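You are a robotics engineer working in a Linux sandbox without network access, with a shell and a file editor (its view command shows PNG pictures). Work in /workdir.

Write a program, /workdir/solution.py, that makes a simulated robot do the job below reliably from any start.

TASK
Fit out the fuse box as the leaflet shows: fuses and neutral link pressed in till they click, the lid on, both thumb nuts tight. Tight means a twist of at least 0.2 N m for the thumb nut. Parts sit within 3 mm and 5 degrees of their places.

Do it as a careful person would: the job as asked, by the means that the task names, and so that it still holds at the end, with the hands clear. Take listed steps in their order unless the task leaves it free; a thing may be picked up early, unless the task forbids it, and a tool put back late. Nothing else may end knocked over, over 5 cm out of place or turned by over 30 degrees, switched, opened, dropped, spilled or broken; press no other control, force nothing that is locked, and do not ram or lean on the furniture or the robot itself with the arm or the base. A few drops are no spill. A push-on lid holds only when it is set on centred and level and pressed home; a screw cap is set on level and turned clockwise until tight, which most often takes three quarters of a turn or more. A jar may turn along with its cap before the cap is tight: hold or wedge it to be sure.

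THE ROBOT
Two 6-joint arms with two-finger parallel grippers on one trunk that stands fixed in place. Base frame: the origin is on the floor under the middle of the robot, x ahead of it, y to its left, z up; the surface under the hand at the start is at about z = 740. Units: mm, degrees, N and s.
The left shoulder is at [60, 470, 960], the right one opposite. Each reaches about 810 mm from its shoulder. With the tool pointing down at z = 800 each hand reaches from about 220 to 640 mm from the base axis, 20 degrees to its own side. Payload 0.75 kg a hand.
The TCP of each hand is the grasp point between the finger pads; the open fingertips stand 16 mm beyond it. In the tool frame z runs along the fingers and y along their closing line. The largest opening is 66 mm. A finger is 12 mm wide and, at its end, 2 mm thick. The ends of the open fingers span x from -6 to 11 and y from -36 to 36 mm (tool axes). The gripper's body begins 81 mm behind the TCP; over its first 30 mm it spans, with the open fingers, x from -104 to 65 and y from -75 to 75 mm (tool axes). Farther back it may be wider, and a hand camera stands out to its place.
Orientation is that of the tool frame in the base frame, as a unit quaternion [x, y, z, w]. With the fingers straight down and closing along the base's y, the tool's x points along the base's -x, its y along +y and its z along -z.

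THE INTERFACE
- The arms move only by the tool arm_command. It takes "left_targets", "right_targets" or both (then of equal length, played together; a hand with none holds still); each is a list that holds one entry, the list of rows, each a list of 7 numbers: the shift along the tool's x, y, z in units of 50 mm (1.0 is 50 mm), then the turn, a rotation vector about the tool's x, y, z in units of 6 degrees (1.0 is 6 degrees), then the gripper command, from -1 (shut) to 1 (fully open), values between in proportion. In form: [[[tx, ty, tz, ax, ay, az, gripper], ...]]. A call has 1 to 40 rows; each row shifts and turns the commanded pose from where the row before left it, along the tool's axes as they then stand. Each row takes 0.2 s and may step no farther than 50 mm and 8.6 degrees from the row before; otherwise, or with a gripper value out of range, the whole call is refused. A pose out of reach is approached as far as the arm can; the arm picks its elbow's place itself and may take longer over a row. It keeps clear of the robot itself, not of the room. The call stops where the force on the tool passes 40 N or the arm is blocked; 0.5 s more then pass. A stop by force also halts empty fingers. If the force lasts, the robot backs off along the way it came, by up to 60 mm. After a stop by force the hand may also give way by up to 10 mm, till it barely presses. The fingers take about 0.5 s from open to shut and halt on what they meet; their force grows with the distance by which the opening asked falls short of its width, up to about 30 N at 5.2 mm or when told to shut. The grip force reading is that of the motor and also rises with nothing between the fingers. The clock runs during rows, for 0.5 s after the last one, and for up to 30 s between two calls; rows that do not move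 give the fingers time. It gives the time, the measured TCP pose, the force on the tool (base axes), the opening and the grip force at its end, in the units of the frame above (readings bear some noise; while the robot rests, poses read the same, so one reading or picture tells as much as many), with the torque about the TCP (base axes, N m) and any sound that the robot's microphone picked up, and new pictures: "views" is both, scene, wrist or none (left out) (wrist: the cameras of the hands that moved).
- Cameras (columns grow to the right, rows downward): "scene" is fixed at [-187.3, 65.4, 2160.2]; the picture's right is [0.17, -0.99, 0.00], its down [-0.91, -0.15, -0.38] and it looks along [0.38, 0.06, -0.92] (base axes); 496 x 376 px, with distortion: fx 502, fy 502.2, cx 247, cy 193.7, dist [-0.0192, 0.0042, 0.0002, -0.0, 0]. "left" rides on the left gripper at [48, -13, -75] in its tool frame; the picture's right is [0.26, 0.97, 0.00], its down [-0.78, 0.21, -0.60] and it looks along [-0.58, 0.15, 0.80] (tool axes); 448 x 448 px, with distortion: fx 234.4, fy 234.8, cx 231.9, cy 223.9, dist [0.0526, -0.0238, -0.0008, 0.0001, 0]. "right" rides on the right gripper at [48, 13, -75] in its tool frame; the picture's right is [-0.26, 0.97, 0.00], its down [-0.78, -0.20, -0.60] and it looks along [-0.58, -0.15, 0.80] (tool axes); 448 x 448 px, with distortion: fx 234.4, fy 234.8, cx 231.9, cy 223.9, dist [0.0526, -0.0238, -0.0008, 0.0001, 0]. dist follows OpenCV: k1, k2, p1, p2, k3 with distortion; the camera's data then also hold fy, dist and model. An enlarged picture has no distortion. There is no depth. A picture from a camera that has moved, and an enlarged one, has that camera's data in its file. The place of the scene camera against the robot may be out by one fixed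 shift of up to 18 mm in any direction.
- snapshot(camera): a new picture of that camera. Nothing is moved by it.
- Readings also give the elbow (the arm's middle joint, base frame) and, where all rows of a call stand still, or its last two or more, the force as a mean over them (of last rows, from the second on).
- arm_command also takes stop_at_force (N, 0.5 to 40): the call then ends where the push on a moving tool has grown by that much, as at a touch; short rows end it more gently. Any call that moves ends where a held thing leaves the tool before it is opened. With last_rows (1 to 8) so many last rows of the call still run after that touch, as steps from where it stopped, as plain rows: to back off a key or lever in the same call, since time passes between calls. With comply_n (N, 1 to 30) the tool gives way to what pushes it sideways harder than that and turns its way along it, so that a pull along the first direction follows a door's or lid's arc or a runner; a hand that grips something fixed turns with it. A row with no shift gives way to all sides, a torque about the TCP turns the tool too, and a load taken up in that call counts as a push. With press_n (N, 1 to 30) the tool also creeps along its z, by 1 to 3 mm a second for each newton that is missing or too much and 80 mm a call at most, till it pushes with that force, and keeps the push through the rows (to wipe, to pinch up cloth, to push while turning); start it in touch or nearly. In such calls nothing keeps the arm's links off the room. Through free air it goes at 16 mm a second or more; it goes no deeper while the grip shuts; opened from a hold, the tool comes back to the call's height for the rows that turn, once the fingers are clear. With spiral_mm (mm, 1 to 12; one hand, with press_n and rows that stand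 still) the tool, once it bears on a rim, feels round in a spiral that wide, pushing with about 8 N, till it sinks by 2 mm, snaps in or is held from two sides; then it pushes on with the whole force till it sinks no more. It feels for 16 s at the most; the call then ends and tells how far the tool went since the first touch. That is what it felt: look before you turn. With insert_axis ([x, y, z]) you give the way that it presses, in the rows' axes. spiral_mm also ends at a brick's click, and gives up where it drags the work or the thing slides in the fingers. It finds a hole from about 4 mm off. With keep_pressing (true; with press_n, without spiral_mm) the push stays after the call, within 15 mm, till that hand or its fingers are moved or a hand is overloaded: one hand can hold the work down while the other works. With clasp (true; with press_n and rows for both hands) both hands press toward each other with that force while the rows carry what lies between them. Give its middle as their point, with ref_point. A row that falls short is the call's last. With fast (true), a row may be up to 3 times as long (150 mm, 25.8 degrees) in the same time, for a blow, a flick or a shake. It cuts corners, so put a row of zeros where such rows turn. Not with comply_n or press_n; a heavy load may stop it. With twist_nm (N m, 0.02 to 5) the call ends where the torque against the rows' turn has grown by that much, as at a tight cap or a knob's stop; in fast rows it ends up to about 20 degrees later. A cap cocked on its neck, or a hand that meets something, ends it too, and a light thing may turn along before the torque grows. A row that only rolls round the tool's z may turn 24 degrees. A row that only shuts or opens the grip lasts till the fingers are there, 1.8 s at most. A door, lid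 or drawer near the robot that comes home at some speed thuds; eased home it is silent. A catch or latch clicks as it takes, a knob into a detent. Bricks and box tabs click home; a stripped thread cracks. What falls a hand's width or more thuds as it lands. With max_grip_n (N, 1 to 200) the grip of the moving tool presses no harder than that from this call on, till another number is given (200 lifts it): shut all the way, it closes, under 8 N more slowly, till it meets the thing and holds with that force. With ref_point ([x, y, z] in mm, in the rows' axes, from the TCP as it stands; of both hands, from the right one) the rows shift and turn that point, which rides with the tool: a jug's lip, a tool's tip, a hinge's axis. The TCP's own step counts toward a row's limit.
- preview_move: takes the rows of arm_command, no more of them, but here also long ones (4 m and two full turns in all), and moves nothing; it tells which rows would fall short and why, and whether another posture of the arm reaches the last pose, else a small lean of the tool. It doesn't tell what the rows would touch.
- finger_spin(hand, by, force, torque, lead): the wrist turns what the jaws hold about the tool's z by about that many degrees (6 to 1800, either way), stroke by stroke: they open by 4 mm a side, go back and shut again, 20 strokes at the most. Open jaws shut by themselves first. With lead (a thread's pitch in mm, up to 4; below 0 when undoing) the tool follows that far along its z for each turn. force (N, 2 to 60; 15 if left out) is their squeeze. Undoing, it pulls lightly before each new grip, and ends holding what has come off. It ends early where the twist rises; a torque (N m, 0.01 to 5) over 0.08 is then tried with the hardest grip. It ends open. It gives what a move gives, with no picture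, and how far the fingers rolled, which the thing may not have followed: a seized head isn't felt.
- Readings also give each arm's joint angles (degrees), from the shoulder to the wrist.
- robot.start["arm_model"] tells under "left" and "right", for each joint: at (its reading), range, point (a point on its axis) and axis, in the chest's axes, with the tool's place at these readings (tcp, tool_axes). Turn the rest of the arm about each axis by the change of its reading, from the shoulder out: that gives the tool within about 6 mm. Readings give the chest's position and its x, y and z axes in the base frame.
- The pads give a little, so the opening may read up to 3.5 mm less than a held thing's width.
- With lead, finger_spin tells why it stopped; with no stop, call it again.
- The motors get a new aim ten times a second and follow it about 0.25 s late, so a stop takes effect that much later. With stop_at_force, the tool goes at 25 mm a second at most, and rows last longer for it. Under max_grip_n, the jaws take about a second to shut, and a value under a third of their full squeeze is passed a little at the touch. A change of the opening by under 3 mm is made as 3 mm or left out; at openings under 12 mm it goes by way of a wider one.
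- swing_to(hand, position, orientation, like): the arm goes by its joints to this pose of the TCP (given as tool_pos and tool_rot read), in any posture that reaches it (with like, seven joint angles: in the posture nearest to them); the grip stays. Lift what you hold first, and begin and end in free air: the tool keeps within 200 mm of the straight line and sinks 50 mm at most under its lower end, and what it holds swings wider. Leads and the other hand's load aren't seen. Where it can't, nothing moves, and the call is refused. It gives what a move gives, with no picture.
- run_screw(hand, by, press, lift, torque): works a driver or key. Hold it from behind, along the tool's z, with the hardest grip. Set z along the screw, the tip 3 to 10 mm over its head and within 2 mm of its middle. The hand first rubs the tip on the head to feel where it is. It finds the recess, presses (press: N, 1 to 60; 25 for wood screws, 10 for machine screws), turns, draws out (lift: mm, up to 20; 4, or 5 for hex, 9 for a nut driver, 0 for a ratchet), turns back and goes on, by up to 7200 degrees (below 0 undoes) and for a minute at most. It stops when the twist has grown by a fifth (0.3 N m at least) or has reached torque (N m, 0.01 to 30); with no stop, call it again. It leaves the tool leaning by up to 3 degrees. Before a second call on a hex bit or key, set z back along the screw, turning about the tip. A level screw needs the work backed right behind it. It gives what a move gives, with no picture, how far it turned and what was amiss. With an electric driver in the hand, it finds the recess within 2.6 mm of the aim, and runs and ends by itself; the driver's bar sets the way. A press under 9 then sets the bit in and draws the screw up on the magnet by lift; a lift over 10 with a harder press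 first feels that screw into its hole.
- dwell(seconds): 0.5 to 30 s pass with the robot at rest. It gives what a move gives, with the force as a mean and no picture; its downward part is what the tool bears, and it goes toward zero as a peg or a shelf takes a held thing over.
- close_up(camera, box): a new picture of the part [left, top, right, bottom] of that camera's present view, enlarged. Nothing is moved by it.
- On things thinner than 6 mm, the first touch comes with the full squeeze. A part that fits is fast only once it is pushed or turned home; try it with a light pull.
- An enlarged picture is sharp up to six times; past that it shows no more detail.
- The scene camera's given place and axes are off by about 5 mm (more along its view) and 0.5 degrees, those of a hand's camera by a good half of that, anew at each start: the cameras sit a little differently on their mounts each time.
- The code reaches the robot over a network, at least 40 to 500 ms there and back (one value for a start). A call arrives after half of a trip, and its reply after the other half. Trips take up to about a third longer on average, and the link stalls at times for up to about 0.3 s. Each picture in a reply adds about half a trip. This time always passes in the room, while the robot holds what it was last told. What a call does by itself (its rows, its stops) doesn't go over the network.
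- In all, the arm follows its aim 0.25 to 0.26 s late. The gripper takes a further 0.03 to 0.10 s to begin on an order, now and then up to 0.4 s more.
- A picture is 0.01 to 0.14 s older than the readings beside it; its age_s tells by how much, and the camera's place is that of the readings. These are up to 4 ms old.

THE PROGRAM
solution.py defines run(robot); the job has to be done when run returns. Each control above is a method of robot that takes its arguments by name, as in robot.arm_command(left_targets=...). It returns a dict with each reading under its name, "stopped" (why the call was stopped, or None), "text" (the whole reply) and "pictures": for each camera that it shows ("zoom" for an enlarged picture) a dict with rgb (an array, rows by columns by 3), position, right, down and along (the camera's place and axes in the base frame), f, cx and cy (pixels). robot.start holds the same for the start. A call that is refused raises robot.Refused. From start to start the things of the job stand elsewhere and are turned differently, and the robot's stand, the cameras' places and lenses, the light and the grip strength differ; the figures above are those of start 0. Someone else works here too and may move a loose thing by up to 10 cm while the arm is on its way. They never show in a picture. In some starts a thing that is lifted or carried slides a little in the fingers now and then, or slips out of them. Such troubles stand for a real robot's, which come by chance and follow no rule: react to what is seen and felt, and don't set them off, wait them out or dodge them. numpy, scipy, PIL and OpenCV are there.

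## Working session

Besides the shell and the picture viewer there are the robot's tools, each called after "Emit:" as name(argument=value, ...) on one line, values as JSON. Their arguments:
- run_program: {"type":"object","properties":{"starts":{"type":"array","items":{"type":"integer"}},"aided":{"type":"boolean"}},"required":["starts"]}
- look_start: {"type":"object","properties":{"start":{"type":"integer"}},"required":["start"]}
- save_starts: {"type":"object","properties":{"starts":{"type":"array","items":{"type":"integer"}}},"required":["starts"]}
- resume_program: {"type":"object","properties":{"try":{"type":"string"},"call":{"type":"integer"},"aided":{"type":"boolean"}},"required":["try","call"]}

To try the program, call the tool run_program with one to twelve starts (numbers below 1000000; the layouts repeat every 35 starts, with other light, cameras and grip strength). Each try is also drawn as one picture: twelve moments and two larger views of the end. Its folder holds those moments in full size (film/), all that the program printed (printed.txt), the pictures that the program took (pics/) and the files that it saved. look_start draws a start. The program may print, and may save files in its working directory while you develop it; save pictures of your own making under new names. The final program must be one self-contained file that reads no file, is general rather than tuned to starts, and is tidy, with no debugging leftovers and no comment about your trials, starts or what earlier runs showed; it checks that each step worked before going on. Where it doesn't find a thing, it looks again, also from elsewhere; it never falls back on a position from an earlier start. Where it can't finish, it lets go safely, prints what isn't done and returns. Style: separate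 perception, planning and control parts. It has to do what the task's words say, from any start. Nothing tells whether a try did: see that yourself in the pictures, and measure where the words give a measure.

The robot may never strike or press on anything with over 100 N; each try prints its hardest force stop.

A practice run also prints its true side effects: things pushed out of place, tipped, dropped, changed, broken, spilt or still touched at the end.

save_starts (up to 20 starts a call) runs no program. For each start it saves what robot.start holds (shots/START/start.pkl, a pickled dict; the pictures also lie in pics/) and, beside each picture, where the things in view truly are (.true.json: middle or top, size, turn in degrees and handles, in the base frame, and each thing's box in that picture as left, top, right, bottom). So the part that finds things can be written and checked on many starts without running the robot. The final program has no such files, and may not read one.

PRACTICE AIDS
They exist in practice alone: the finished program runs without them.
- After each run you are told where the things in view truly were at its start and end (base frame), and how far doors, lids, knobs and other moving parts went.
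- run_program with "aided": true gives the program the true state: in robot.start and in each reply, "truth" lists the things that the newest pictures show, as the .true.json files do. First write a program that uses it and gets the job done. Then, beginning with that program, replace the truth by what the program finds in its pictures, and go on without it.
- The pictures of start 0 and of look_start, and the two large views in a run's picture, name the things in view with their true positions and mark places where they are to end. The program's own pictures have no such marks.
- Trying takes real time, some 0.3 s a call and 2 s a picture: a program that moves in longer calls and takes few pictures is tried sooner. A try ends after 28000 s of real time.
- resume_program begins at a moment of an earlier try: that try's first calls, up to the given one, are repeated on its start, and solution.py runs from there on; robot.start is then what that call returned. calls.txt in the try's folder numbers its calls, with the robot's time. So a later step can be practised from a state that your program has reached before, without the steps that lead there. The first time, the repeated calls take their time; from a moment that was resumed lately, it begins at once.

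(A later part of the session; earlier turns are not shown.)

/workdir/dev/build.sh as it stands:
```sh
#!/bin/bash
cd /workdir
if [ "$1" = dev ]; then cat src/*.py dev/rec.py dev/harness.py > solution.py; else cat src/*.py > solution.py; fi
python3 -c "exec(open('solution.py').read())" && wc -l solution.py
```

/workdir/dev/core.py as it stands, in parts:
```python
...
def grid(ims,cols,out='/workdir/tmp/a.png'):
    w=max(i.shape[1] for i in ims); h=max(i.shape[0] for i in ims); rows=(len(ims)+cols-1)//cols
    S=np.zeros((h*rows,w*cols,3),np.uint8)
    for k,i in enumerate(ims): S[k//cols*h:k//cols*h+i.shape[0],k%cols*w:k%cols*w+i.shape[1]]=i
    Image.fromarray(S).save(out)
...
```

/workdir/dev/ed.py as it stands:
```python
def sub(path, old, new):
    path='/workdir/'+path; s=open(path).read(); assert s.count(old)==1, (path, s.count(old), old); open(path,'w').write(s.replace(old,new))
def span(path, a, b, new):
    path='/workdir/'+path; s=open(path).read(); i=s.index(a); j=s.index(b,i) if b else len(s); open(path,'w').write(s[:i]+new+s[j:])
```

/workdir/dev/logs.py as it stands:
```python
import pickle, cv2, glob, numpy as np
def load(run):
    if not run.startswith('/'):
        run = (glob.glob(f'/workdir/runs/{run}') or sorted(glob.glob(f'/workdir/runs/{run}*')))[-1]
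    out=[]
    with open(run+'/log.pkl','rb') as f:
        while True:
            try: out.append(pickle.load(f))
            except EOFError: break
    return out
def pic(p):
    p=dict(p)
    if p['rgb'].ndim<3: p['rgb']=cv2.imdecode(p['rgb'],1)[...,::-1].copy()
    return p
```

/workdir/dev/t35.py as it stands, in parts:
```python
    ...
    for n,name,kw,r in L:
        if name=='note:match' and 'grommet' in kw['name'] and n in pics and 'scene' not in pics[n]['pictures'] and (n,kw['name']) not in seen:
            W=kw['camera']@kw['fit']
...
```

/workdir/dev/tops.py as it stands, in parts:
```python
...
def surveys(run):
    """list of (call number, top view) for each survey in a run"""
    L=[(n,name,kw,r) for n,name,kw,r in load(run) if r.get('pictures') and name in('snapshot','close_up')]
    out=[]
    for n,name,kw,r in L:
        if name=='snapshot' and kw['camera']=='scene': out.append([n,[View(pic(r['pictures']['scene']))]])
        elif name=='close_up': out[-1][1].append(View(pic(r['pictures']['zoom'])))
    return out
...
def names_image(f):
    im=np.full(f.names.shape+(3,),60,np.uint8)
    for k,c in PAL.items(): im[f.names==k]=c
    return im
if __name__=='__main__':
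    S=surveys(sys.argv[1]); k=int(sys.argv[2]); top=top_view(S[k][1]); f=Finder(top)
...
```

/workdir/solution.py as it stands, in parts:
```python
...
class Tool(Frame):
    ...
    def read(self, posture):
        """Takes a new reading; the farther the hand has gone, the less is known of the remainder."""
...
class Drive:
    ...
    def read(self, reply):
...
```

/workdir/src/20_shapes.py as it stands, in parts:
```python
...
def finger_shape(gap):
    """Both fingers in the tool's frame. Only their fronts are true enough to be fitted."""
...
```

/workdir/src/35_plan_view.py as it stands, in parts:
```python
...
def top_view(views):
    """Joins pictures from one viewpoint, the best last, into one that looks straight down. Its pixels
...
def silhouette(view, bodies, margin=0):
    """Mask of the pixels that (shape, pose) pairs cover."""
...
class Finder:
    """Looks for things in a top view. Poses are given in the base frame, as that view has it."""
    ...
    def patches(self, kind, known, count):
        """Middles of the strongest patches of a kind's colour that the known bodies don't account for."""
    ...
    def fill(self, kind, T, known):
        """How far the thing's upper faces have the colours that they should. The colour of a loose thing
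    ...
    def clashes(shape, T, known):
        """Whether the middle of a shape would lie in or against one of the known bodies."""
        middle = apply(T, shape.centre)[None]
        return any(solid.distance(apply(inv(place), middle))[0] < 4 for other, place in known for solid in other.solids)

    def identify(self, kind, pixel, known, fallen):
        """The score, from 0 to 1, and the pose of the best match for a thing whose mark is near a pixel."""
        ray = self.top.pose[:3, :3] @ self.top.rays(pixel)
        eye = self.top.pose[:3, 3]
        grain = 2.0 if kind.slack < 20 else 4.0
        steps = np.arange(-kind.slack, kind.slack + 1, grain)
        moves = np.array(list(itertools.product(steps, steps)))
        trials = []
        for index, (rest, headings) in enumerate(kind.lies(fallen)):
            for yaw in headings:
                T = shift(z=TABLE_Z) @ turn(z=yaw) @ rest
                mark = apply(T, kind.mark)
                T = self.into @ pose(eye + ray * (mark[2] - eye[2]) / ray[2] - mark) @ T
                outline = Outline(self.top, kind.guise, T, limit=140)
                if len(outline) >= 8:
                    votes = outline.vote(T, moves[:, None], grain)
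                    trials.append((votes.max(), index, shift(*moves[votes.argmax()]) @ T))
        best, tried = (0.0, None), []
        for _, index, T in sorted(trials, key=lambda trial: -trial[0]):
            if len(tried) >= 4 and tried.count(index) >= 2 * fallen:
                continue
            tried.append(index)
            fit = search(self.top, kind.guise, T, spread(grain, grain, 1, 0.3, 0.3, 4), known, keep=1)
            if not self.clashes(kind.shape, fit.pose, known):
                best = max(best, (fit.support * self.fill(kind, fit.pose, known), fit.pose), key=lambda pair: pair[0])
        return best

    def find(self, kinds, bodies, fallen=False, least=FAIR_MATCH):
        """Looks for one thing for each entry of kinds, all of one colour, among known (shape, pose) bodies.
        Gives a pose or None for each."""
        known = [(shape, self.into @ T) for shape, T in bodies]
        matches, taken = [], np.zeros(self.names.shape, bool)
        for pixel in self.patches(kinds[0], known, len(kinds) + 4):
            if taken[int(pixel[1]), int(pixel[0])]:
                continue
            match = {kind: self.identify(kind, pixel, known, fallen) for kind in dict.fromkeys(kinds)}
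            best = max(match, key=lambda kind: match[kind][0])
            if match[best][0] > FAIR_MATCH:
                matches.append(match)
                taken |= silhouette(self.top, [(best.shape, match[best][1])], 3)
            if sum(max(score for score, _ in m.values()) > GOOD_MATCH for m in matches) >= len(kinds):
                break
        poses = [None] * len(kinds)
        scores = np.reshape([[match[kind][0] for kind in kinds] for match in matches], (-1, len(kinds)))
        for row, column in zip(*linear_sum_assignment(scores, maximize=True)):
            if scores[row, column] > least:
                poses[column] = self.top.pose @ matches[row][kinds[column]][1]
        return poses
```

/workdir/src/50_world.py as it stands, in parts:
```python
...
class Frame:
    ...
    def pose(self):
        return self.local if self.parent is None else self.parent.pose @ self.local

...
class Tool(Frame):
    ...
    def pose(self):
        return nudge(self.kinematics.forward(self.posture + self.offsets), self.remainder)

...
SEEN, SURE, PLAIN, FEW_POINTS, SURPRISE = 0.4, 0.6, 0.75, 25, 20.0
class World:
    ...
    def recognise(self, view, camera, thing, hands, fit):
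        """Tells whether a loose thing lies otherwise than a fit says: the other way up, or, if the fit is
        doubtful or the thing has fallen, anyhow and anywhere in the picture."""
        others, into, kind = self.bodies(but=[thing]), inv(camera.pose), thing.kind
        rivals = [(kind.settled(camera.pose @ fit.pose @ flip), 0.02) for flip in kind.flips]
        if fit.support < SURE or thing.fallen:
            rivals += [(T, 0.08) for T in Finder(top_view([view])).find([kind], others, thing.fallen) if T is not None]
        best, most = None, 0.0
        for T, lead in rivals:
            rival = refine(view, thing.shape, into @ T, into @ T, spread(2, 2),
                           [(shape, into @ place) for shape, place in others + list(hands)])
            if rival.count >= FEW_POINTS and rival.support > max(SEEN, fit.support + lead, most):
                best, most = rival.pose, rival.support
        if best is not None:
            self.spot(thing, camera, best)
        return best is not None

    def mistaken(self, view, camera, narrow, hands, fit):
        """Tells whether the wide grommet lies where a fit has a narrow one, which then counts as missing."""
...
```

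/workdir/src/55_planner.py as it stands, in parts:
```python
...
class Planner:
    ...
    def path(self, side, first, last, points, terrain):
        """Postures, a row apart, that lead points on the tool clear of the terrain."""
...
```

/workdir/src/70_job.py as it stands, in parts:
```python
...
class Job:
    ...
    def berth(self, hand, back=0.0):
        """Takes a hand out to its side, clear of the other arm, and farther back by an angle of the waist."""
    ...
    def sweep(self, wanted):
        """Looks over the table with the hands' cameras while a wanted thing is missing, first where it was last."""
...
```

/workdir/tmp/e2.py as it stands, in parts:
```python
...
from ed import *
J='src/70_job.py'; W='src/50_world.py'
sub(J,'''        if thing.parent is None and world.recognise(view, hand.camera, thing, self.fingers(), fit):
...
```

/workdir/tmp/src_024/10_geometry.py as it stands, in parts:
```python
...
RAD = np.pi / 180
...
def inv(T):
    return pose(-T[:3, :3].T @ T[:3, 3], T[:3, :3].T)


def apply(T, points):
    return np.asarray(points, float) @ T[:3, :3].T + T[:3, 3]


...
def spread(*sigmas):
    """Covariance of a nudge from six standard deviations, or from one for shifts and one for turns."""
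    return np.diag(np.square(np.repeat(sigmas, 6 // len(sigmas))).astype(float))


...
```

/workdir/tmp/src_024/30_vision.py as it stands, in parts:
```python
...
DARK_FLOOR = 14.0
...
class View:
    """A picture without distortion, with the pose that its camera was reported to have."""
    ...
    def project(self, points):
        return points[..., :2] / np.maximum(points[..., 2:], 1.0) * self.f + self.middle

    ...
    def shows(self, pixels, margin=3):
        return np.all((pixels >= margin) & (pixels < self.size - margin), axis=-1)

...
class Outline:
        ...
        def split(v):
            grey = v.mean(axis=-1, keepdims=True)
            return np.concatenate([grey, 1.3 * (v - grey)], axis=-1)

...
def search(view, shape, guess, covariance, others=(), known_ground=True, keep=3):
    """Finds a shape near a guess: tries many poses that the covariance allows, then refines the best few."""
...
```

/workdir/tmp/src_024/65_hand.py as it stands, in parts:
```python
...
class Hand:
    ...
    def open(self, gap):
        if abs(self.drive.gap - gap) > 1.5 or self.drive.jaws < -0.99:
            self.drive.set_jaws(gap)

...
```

View /workdir/tmp/a.png

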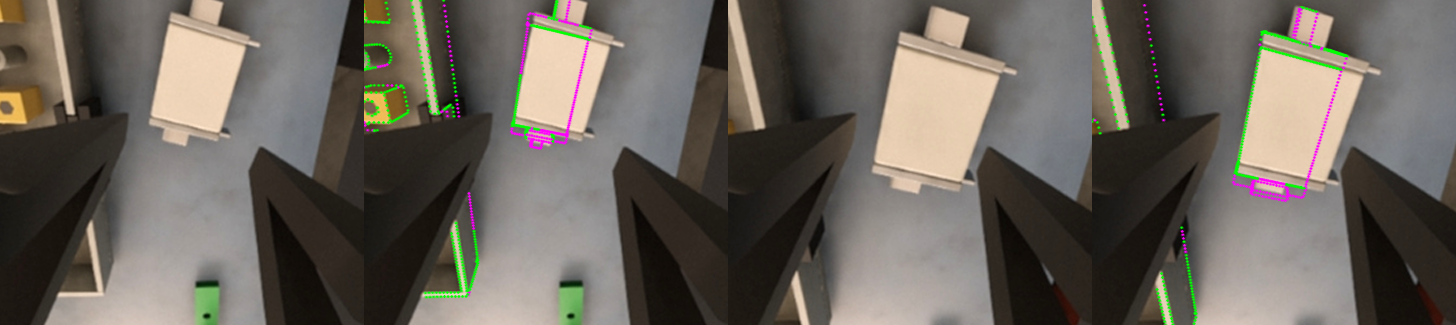

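```bash
cd /workdir/dev && cat ck.py tops.py | head -50; cat > t37.py <<'EOF'
from core import *
from tops import names_image
kinds={k.name:k for k in globals().values() if isinstance(k,Kind)}
def scene_at(L,n,name):
    pics={m:r for m,nm,kw,r in L if nm=='snapshot'}
    kw=[kw for m,nm,kw,r in L if m==n and nm=='note:match' and kw['name'].startswith(name)][0]
    side=list(pics[n]['pictures'])[0]; T,g=kw['tools'][side]
    v=View(pic(pics[n]['pictures'][side])); v.pose=kw['camera']; into=inv(v.pose)
    v.hidden=silhouette(v,[(finger_shape(g),into@T)],8)
    W=kw['camera']@kw['guess']
    oth=[(kinds[nm].shape,P) for nm,P in kw['things'] if np.linalg.norm((P-W)[:3,3])>3]
    return v,kinds[kw['name'].split('#')[0]],W,oth,(finger_shape(g),T),kw
if __name__=='__main__':
    L=load(sys.argv[1]); ims=[]
    for n in map(int,sys.argv[3:]):
        v,k,W,oth,fing,kw=scene_at(L,n,sys.argv[2])
        top=top_view([v]); f=Finder(top); known=[(s,f.into@T) for s,T in oth]
        for px in f.patches(k,known,5):
            s,T=f.identify(k,px,known,False)
            print(n,px,round(s,2),None if T is None else (apply(top.pose@T,k.shape.centre).round(),(top.pose@T)[2,:3].round(1)))
        r,c=np.nonzero(top.covered); m=top.project(apply(f.into@W,k.shape.centre)).astype(int)
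        sl=np.s_[max(m[1]-150,0):m[1]+150,max(m[0]-150,0):m[0]+150]
        ims+=[top.rgb[sl][...,::-1],names_image(f)[sl]]
    grid(ims,4)
EOF
python3 t37.py 025_start47 'fuse#11' 122 124
```

```text
from core import *
import core, pickle as _pickle
_src=open('/workdir/dev/harness.py').read()
_G=vars(core)
def constants():
    c = {'class:' + k: v for k, v in _G.items() if isinstance(v, type)}
    for k, v in _G.items():
        if isinstance(v, Kind):
            c['kind:' + k] = v; c['shape:' + k] = v.shape
            for i, g in enumerate(v.grips): c[f'grip:{k}:{i}'] = g
    for s in itertools.chain(*STEPS): c['seat:' + s.name] = s
    c['robot']=None
    return c
def ck(run,n):
    f=glob.glob(f'/workdir/runs/{run}/ck_{n}_*.pkl')[0]; c=constants()
    class U(_pickle.Unpickler):
        def persistent_load(self, k): return c[k]
    return U(open(f,'rb')).load()
SEATS={s.name:s for s in itertools.chain(*STEPS)}
"""helpers: top views of a run's surveys"""
from core import *
def surveys(run):
    """list of (call number, top view) for each survey in a run"""
    L=[(n,name,kw,r) for n,name,kw,r in load(run) if r.get('pictures') and name in('snapshot','close_up')]
    out=[]
    for n,name,kw,r in L:
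        if name=='snapshot' and kw['camera']=='scene': out.append([n,[View(pic(r['pictures']['scene']))]])
        elif name=='close_up': out[-1][1].append(View(pic(r['pictures']['zoom'])))
    return out
PAL=dict(black=(0,0,0),blue=(0,0,255),table=(120,150,180),red=(255,0,0),brown=(160,100,30),yellow=(255,255,0),green=(0,200,0),pale=(255,255,255))
def names_image(f):
    im=np.full(f.names.shape+(3,),60,np.uint8)
    for k,c in PAL.items(): im[f.names==k]=c
    return im
if __name__=='__main__':
    S=surveys(sys.argv[1]); k=int(sys.argv[2]); top=top_view(S[k][1]); f=Finder(top)
    grid([np.clip(top.rgb*float(os.environ.get('GAIN',1)),0,255).astype(np.uint8),names_image(f)],1)
122 [761.5 561.5] 0.01 (array([272.,  51., 764.]), array([ 0., -0.,  1.]))
122 [697.5 553.5] 0.0 (array([262.,  89., 755.]), array([-0.,  1.,  0.]))
124 [753.5 561.5] 0.01 (array([267.,  57., 764.]), array([-0., -0.,  1.]))
```

View /workdir/tmp/a.png

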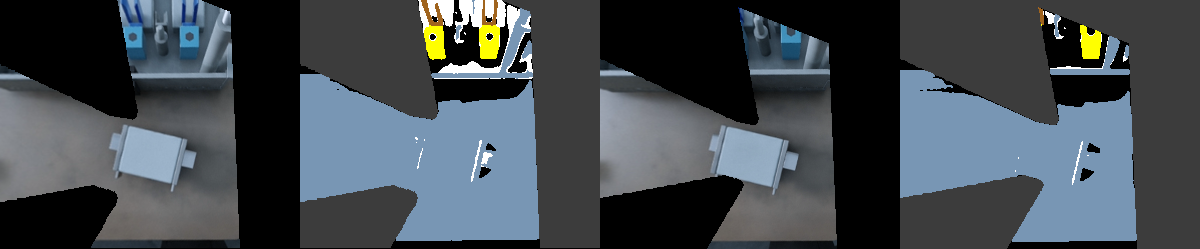

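```bash
cd /workdir/dev && cat > t38.py <<'EOF'
from t37 import *
L=load('025_start47')
for n in (122,124,139):
    v,k,W,oth,fing,kw=scene_at(L,n,'fuse#11'); top=top_view([v])
    seen = top.rgb[top.covered].astype(float); blueness = seen[:, 2] / (seen[:, 0] + DARK_FLOOR)
    table = np.median(seen[(blueness >= np.median(blueness)) & (seen.sum(axis=1) > 120)], axis=0)
    m=top.project(apply(inv(top.pose)@W,k.shape.centre)).astype(int)
    print(n,table,top.covered.sum(),top.rgb[m[1],m[0]],top.rgb[m[1]+40,m[0]+30],np.percentile(blueness,[10,50,75,90,97]).round(2))
    ims=globals().setdefault('ims',[]); ims.append(v.rgb)
grid(ims,3)
EOF
python3 t38.py
```

```text
122 [153. 146. 140.] 134530 [198 176 153] [99 97 98] [0.7  0.82 0.84 0.87 0.9 ]
124 [162. 153. 146.] 83961 [190 168 147] [93 94 94] [0.69 0.82 0.83 0.86 0.91]
139 [107. 108. 110.] 129448 [190 171 147] [0 0 0] [0.57 0.87 0.91 0.93 0.94]
```

View /workdir/tmp/a.png

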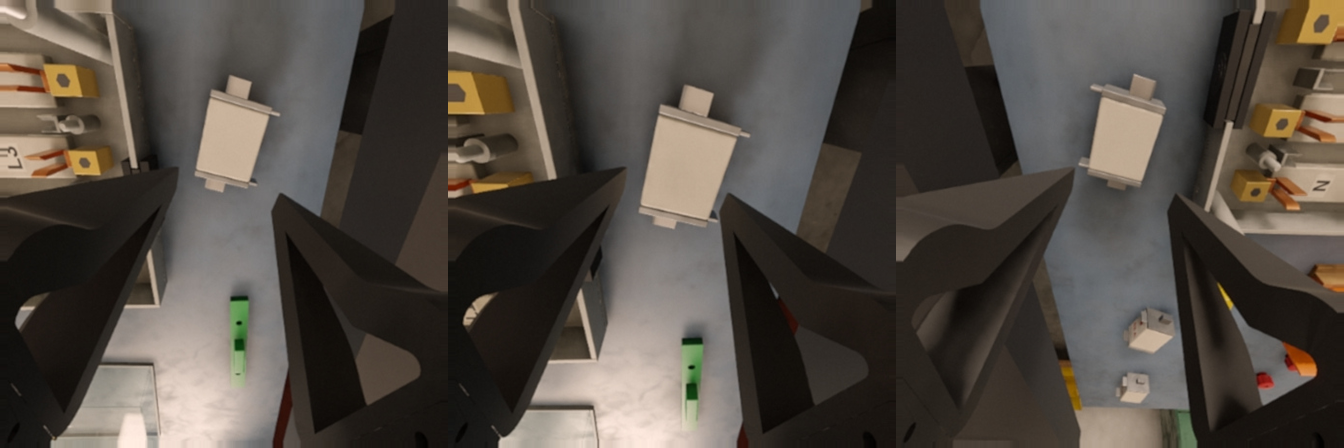

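```bash
cd /workdir && cat > tmp/e5.py <<'EOF'
import sys; sys.path.insert(0,'dev')
from ed import *
P='src/35_plan_view.py'
sub(P,'''        seen = top.rgb[top.covered].astype(float)
''','''        even = top.f * np.tan(np.arange(-80, 80, 0.4) * RAD)
        pixels = np.dstack(np.meshgrid(even, even)) + top.middle
        columns, rows = pixels[top.shows(pixels, 0)].astype(int).T
        seen = top.rgb[rows, columns][top.covered[rows, columns]].astype(float)
''')
sub(P,'''    def identify(self, kind, pixel, known, fallen):
        """The score, from 0 to 1, and the pose of the best match for a thing whose mark is near a pixel."""
''','''    def candidates(self, kind, pixel, known, fallen):
        """Fits of the outline of a thing whose mark is near a pixel, in the likeliest ways for it to lie."""
''')
span(P,'''        best, tried = (0.0, None), []''','''    def find(self''','''        fits, tried = [], []
        for _, index, T in sorted(trials, key=lambda trial: -trial[0]):
            if len(tried) < 4 or tried.count(index) < 1 + fallen:
                tried.append(index)
                fits.append(search(self.top, kind.guise, T, spread(grain, grain, 1, 0.3, 0.3, 4), known, keep=1))
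        return [fit for fit in fits if not self.clashes(kind.shape, fit.pose, known)]

    def identify(self, kind, pixel, known, fallen):
        """The score, from 0 to 1, and the pose of the best match for a thing whose mark is near a pixel."""
        return max(((fit.support * self.fill(kind, fit.pose, known), fit.pose)
                    for fit in self.candidates(kind, pixel, known, fallen)), key=lambda pair: pair[0], default=(0.0, None))

    def around(self, kind, T, bodies, fallen):
        """Poses in which a thing may lie about where it would with a given one, going by outlines alone."""
        pixel, known = self.top.project(apply(self.into @ T, kind.mark)), [(shape, self.into @ B) for shape, B in bodies]
        return [self.top.pose @ fit.pose for fit in self.candidates(kind, pixel, known, fallen)]

''')
sub('src/50_world.py','''            rivals += [(T, 0.08) for T in Finder(top_view([view])).find([kind], others, thing.fallen) if T is not None]
''','''            finder = Finder(top_view([view]))
            poses = finder.around(kind, thing.pose, others, thing.fallen) + finder.find([kind], others, thing.fallen)
            rivals += [(T, 0.08) for T in poses if T is not None]
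''')
EOF
python3 tmp/e5.py && cd dev && cat > t39.py <<'EOF'
"""replay recognise on every examine picture whose support was below SURE"""
from t37 import *
import time
class W0:
    def __init__(s,oth): s.oth=oth; s.got=None
    def bodies(s,but=()): return s.oth
    def spot(s,thing,cam,T): s.got=cam.pose@T
class O: pass
for run in sys.argv[1:]:
    L=load(run); done=set(); truth={n:r.get('truth') for n,nm,kw,r in L if nm=='snapshot'}
    sides={n:kw['camera'] for n,nm,kw,r in L if nm=='snapshot'}
    takes=[(int(l.split()[0]),l.split('TAKE ')[1].split(' [')[0].split(' ',1)[1]) for l in open(f'/workdir/runs/{run}/dev.txt') if ' TAKE ' in l]
    for n0,name in takes:
        for n in [m for m in sorted(sides) if m>n0 and sides[m]!='scene'][:2]:
            ms=[kw for m,nm,kw,r in L if m==n and nm=='note:match' and kw['name']==name]
            if not ms or 'partition' in name or (n,name) in done: continue
            done.add((n,name))
            best=max(ms,key=lambda kw:kw['support'])
            if best['support']>=SURE: continue
            v,k,W,oth,fing,kw=scene_at(L,n,name)
            th,cam,fit=O(),O(),O(); th.kind,th.shape,th.fallen,th.pose=k,k.shape,False,W; cam.pose=v.pose; fit.pose,fit.support=best['fit'],best['support']
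            w=W0(oth); t0=time.time(); World.recognise(w,v,cam,th,[fing],fit)
            c0=apply(v.pose@best['fit'],k.shape.centre); c=c0 if w.got is None else apply(w.got,k.shape.centre)
            tr=min([t for t in truth[n] or [] if name.split('#')[0].split()[-1] in t['name']],key=lambda t:np.linalg.norm(np.array(t['centre'])-c),default=None)
            print(run[2:],n,name,f"sup {best['support']:.2f} {time.time()-t0:.1f}s",c0.round(),'->',None if w.got is None else (c.round(),w.got[2,:3].round()),'truth',tr and (tr['centre'],tr.get('tilt')),flush=True)
EOF
OMP_NUM_THREADS=1 python3 t39.py 025_start47 025_start52 025_start50 025_start48 025_start46 025_start44 > ../tmp/o1.txt 2>&1 & cd /workdir/dev; OMP_NUM_THREADS=1 python3 t39.py 025_start39 025_start40 025_start42 025_start43 024_start16 024_start18 024_start41 > ../tmp/o2.txt 2>&1; wait; cat ../tmp/o1.txt ../tmp/o2.txt | sed 's/array//g' | cut -c1-190
```

```text
5_start47 122 fuse#11 sup 0.41 2.7s [270.  65. 764.] -> (([261.,  66., 754.]), ([0., 1., 0.])) truth ([261.0, 63.0, 754.0], 90)
5_start47 124 fuse#11 sup 0.55 2.4s [270.  64. 763.] -> (([261.,  67., 753.]), ([0., 1., 0.])) truth ([261.0, 63.0, 754.0], 90)
5_start47 139 fuse#11 sup 0.39 2.6s [262.  67. 764.] -> (([262.,  64., 753.]), ([ 0.,  1., -0.])) truth ([262.0, 61.0, 754.0], 90)
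5_start47 320 neutral link#6 sup 0.59 3.1s [ 413. -324.  750.] -> None truth ([409.0, -326.0, 751.0], 90)
5_start47 508 yellow cover#4 sup 0.00 1.9s [ 389. -128.  752.] -> (([ 300., -134.,  752.]), ([-0.,  0.,  1.])) truth ([298.0, -137.0, 752.0], 0)
5_start52 111 fuse#10 sup 0.59 3.6s [ 485. -196.  754.] -> None truth ([488.0, -197.0, 754.0], 90)
5_start52 550 lid#5 sup 0.09 1.3s [471. 474. 778.] -> None truth ([566.0, 474.0, 778.0], 0)
5_start48 109 fuse#9 sup 0.45 2.2s [370.  -6. 763.] -> (([365.,   1., 754.]), ([ 0.,  1., -0.])) truth ([366.0, 2.0, 754.0], 90)
5_start48 172 fuse#9 sup 0.59 2.3s [391. -30. 753.] -> None truth ([394.0, -28.0, 754.0], 90)
5_start46 148 fuse#9 sup 0.57 3.2s [ 288. -169.  755.] -> None truth ([285.0, -173.0, 754.0], 90)
5_start46 312 neutral link#6 sup 0.59 2.2s [ 594. -351.  751.] -> None truth ([589.0, -357.0, 751.0], 90)
5_start44 118 fuse#10 sup 0.48 3.2s [555. 137. 759.] -> (([563., 134., 754.]), ([-0.,  1., -0.])) truth ([567.0, 147.0, 754.0], 90)
5_start39 108 wide grommet#12 sup 0.59 2.1s [261. 180. 753.] -> None truth ([259.0, 176.0, 753.0], 0)
5_start39 198 fuse#11 sup 0.50 4.6s [352. -48. 754.] -> None truth ([346.0, -52.0, 754.0], 90)
5_start39 200 fuse#11 sup 0.50 5.5s [354. -48. 754.] -> None truth ([346.0, -52.0, 754.0], 90)
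5_start42 147 fuse#11 sup 0.23 2.5s [262. 185. 764.] -> (([270., 191., 754.]), ([-0.,  1., -0.])) truth ([266.0, 189.0, 754.0], 90)
5_start42 219 fuse#10 sup 0.57 7.1s [301.  -3. 754.] -> None truth ([295.0, -3.0, 754.0], 90)
5_start42 274 fuse#11 sup 0.58 5.3s [361.  -2. 754.] -> None truth ([354.0, -5.0, 754.0], 90)
5_start42 335 neutral link#6 sup 0.55 2.2s [374. -36. 751.] -> None truth ([364.0, -38.0, 751.0], 90)
4_start18 139 fuse#10 sup 0.55 4.5s [359.  79. 753.] -> None truth ([352.0, 78.0, 754.0], 90)
4_start18 141 fuse#10 sup 0.60 4.1s [359.  78. 754.] -> None truth ([352.0, 78.0, 754.0], 90)
4_start18 262 fuse#9 sup 0.08 2.0s [329.  34. 755.] -> None truth ([380.0, 10.0, 754.0], 90)
4_start18 340 neutral link#6 sup 0.60 1.8s [ 288. -124.  749.] -> None truth ([283.0, -123.0, 751.0], 90)
4_start18 687 thumb nut#8 sup 0.58 0.3s [197. 120. 752.] -> None truth ([197.0, 120.0, 752.0], 90)
4_start18 689 thumb nut#8 sup 0.46 0.4s [198. 119. 751.] -> None truth ([197.0, 120.0, 752.0], 90)
4_start18 693 thumb nut#8 sup 0.47 0.4s [204. 115. 753.] -> None truth ([197.0, 120.0, 752.0], 90)
4_start41 38 narrow grommet#13 sup 0.03 2.1s [536. 241. 753.] -> (([567., 187., 754.]), ([-0., -0.,  1.])) truth ([569.0, 189.0, 753.0], 0)
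4_start41 54 narrow grommet#14 sup 0.59 2.1s [306. 319. 753.] -> None truth ([307.0, 320.0, 753.0], 0)
4_start41 56 narrow grommet#14 sup 0.60 2.2s [305. 320. 753.] -> None truth ([307.0, 320.0, 753.0], 0)
4_start41 260 fuse#11 sup 0.57 4.3s [331.  69. 754.] -> None truth ([333.0, 71.0, 754.0], 90)
```

```bash
cd /workdir/dev && (OMP_NUM_THREADS=1 timeout 500 python3 dry.py 12 3 > ../tmp/o1.txt 2>&1 &) ; OMP_NUM_THREADS=1 timeout 500 python3 bench.py scene 025_start47 025_start52 025_start50 025_start44 025_start42 025_start53 024_start18 024_start0 2>&1 | cut -c1-260; sleep 45; cat ../tmp/o1.txt | cut -c1-300; cd .. && dev/build.sh dev && python3 -c "import ast;ast.parse(open('solution.py').read())" && python3 -m pyflakes solution.py 2>&1 | head
```

```text
025_start47 17s le.81 ra.57 fubo.64 grco.81 yeco.77 li.73 neli.76 thnu.83 fu.67 wigr.57 nagr.74 | wrong (np.float64(0.59), 'wide grommet') []
025_start52 20s le.78 ra.58 fubo.65 grco.76 yeco.74 li.66 neli.68 thnu.82 fu.67 wigr.82 nagr.66 | wrong (np.float64(0.52), 'narrow grommet') []
025_start50 18s le.74 ra.61 fubo.62 grco.77 yeco.80 li.64 neli.69 thnu.83 fu.66 wigr.77 nagr.67 | wrong (np.float64(0.45), 'narrow grommet') []
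025_start44 27s le.47 ra.41 fubo.35 grco.63 yeco.61 li.35 neli.47 thnu.59 fu.42 wigr.61 nagr.64 | wrong (np.float64(0.44), 'wide grommet') []
025_start42 16s le.50 ra.55 fubo.58 yeco.77 li.63 neli.65 thnu.73 fu.64 wigr.82 nagr.78 | wrong (np.float64(0.56), 'narrow grommet') ['miss green cover']
025_start53 28s le.46 ra.48 fubo.55 grco.68 yeco.78 neli.64 thnu.58 fu.49 wigr.72 nagr.77 | wrong (np.float64(0.59), 'narrow grommet') ['miss lid', 'miss narrow grommet']
024_start18 15s le.72 ra.54 fubo.60 yeco.76 li.65 neli.66 thnu.74 fu.69 wigr.78 nagr.54 | wrong (np.float64(0.5), 'narrow grommet') ['miss green cover']
024_start0 18s le.81 ra.51 fubo.61 grco.77 yeco.85 li.64 neli.69 thnu.77 fu.66 wigr.84 nagr.77 | wrong (np.float64(0.54), 'narrow grommet') []
12 box [423. 100.] 62s calls 539 pics 150 rows 4112 {'survey': 1, 'take': 20, 'hand_over': 2} done 15 
   notes [] 
   hits []
3 box [423. 250.] 73s calls 566 pics 156 rows 4425 {'survey': 1, 'take': 24} done 15 
   notes [] 
   hits []
2568 solution.py
python3.13: No module named pyflakes
```

```bash
cd /workdir
rm -rf tmp/src_026; cp -r src tmp/src_026
```

```text
(no output)
```

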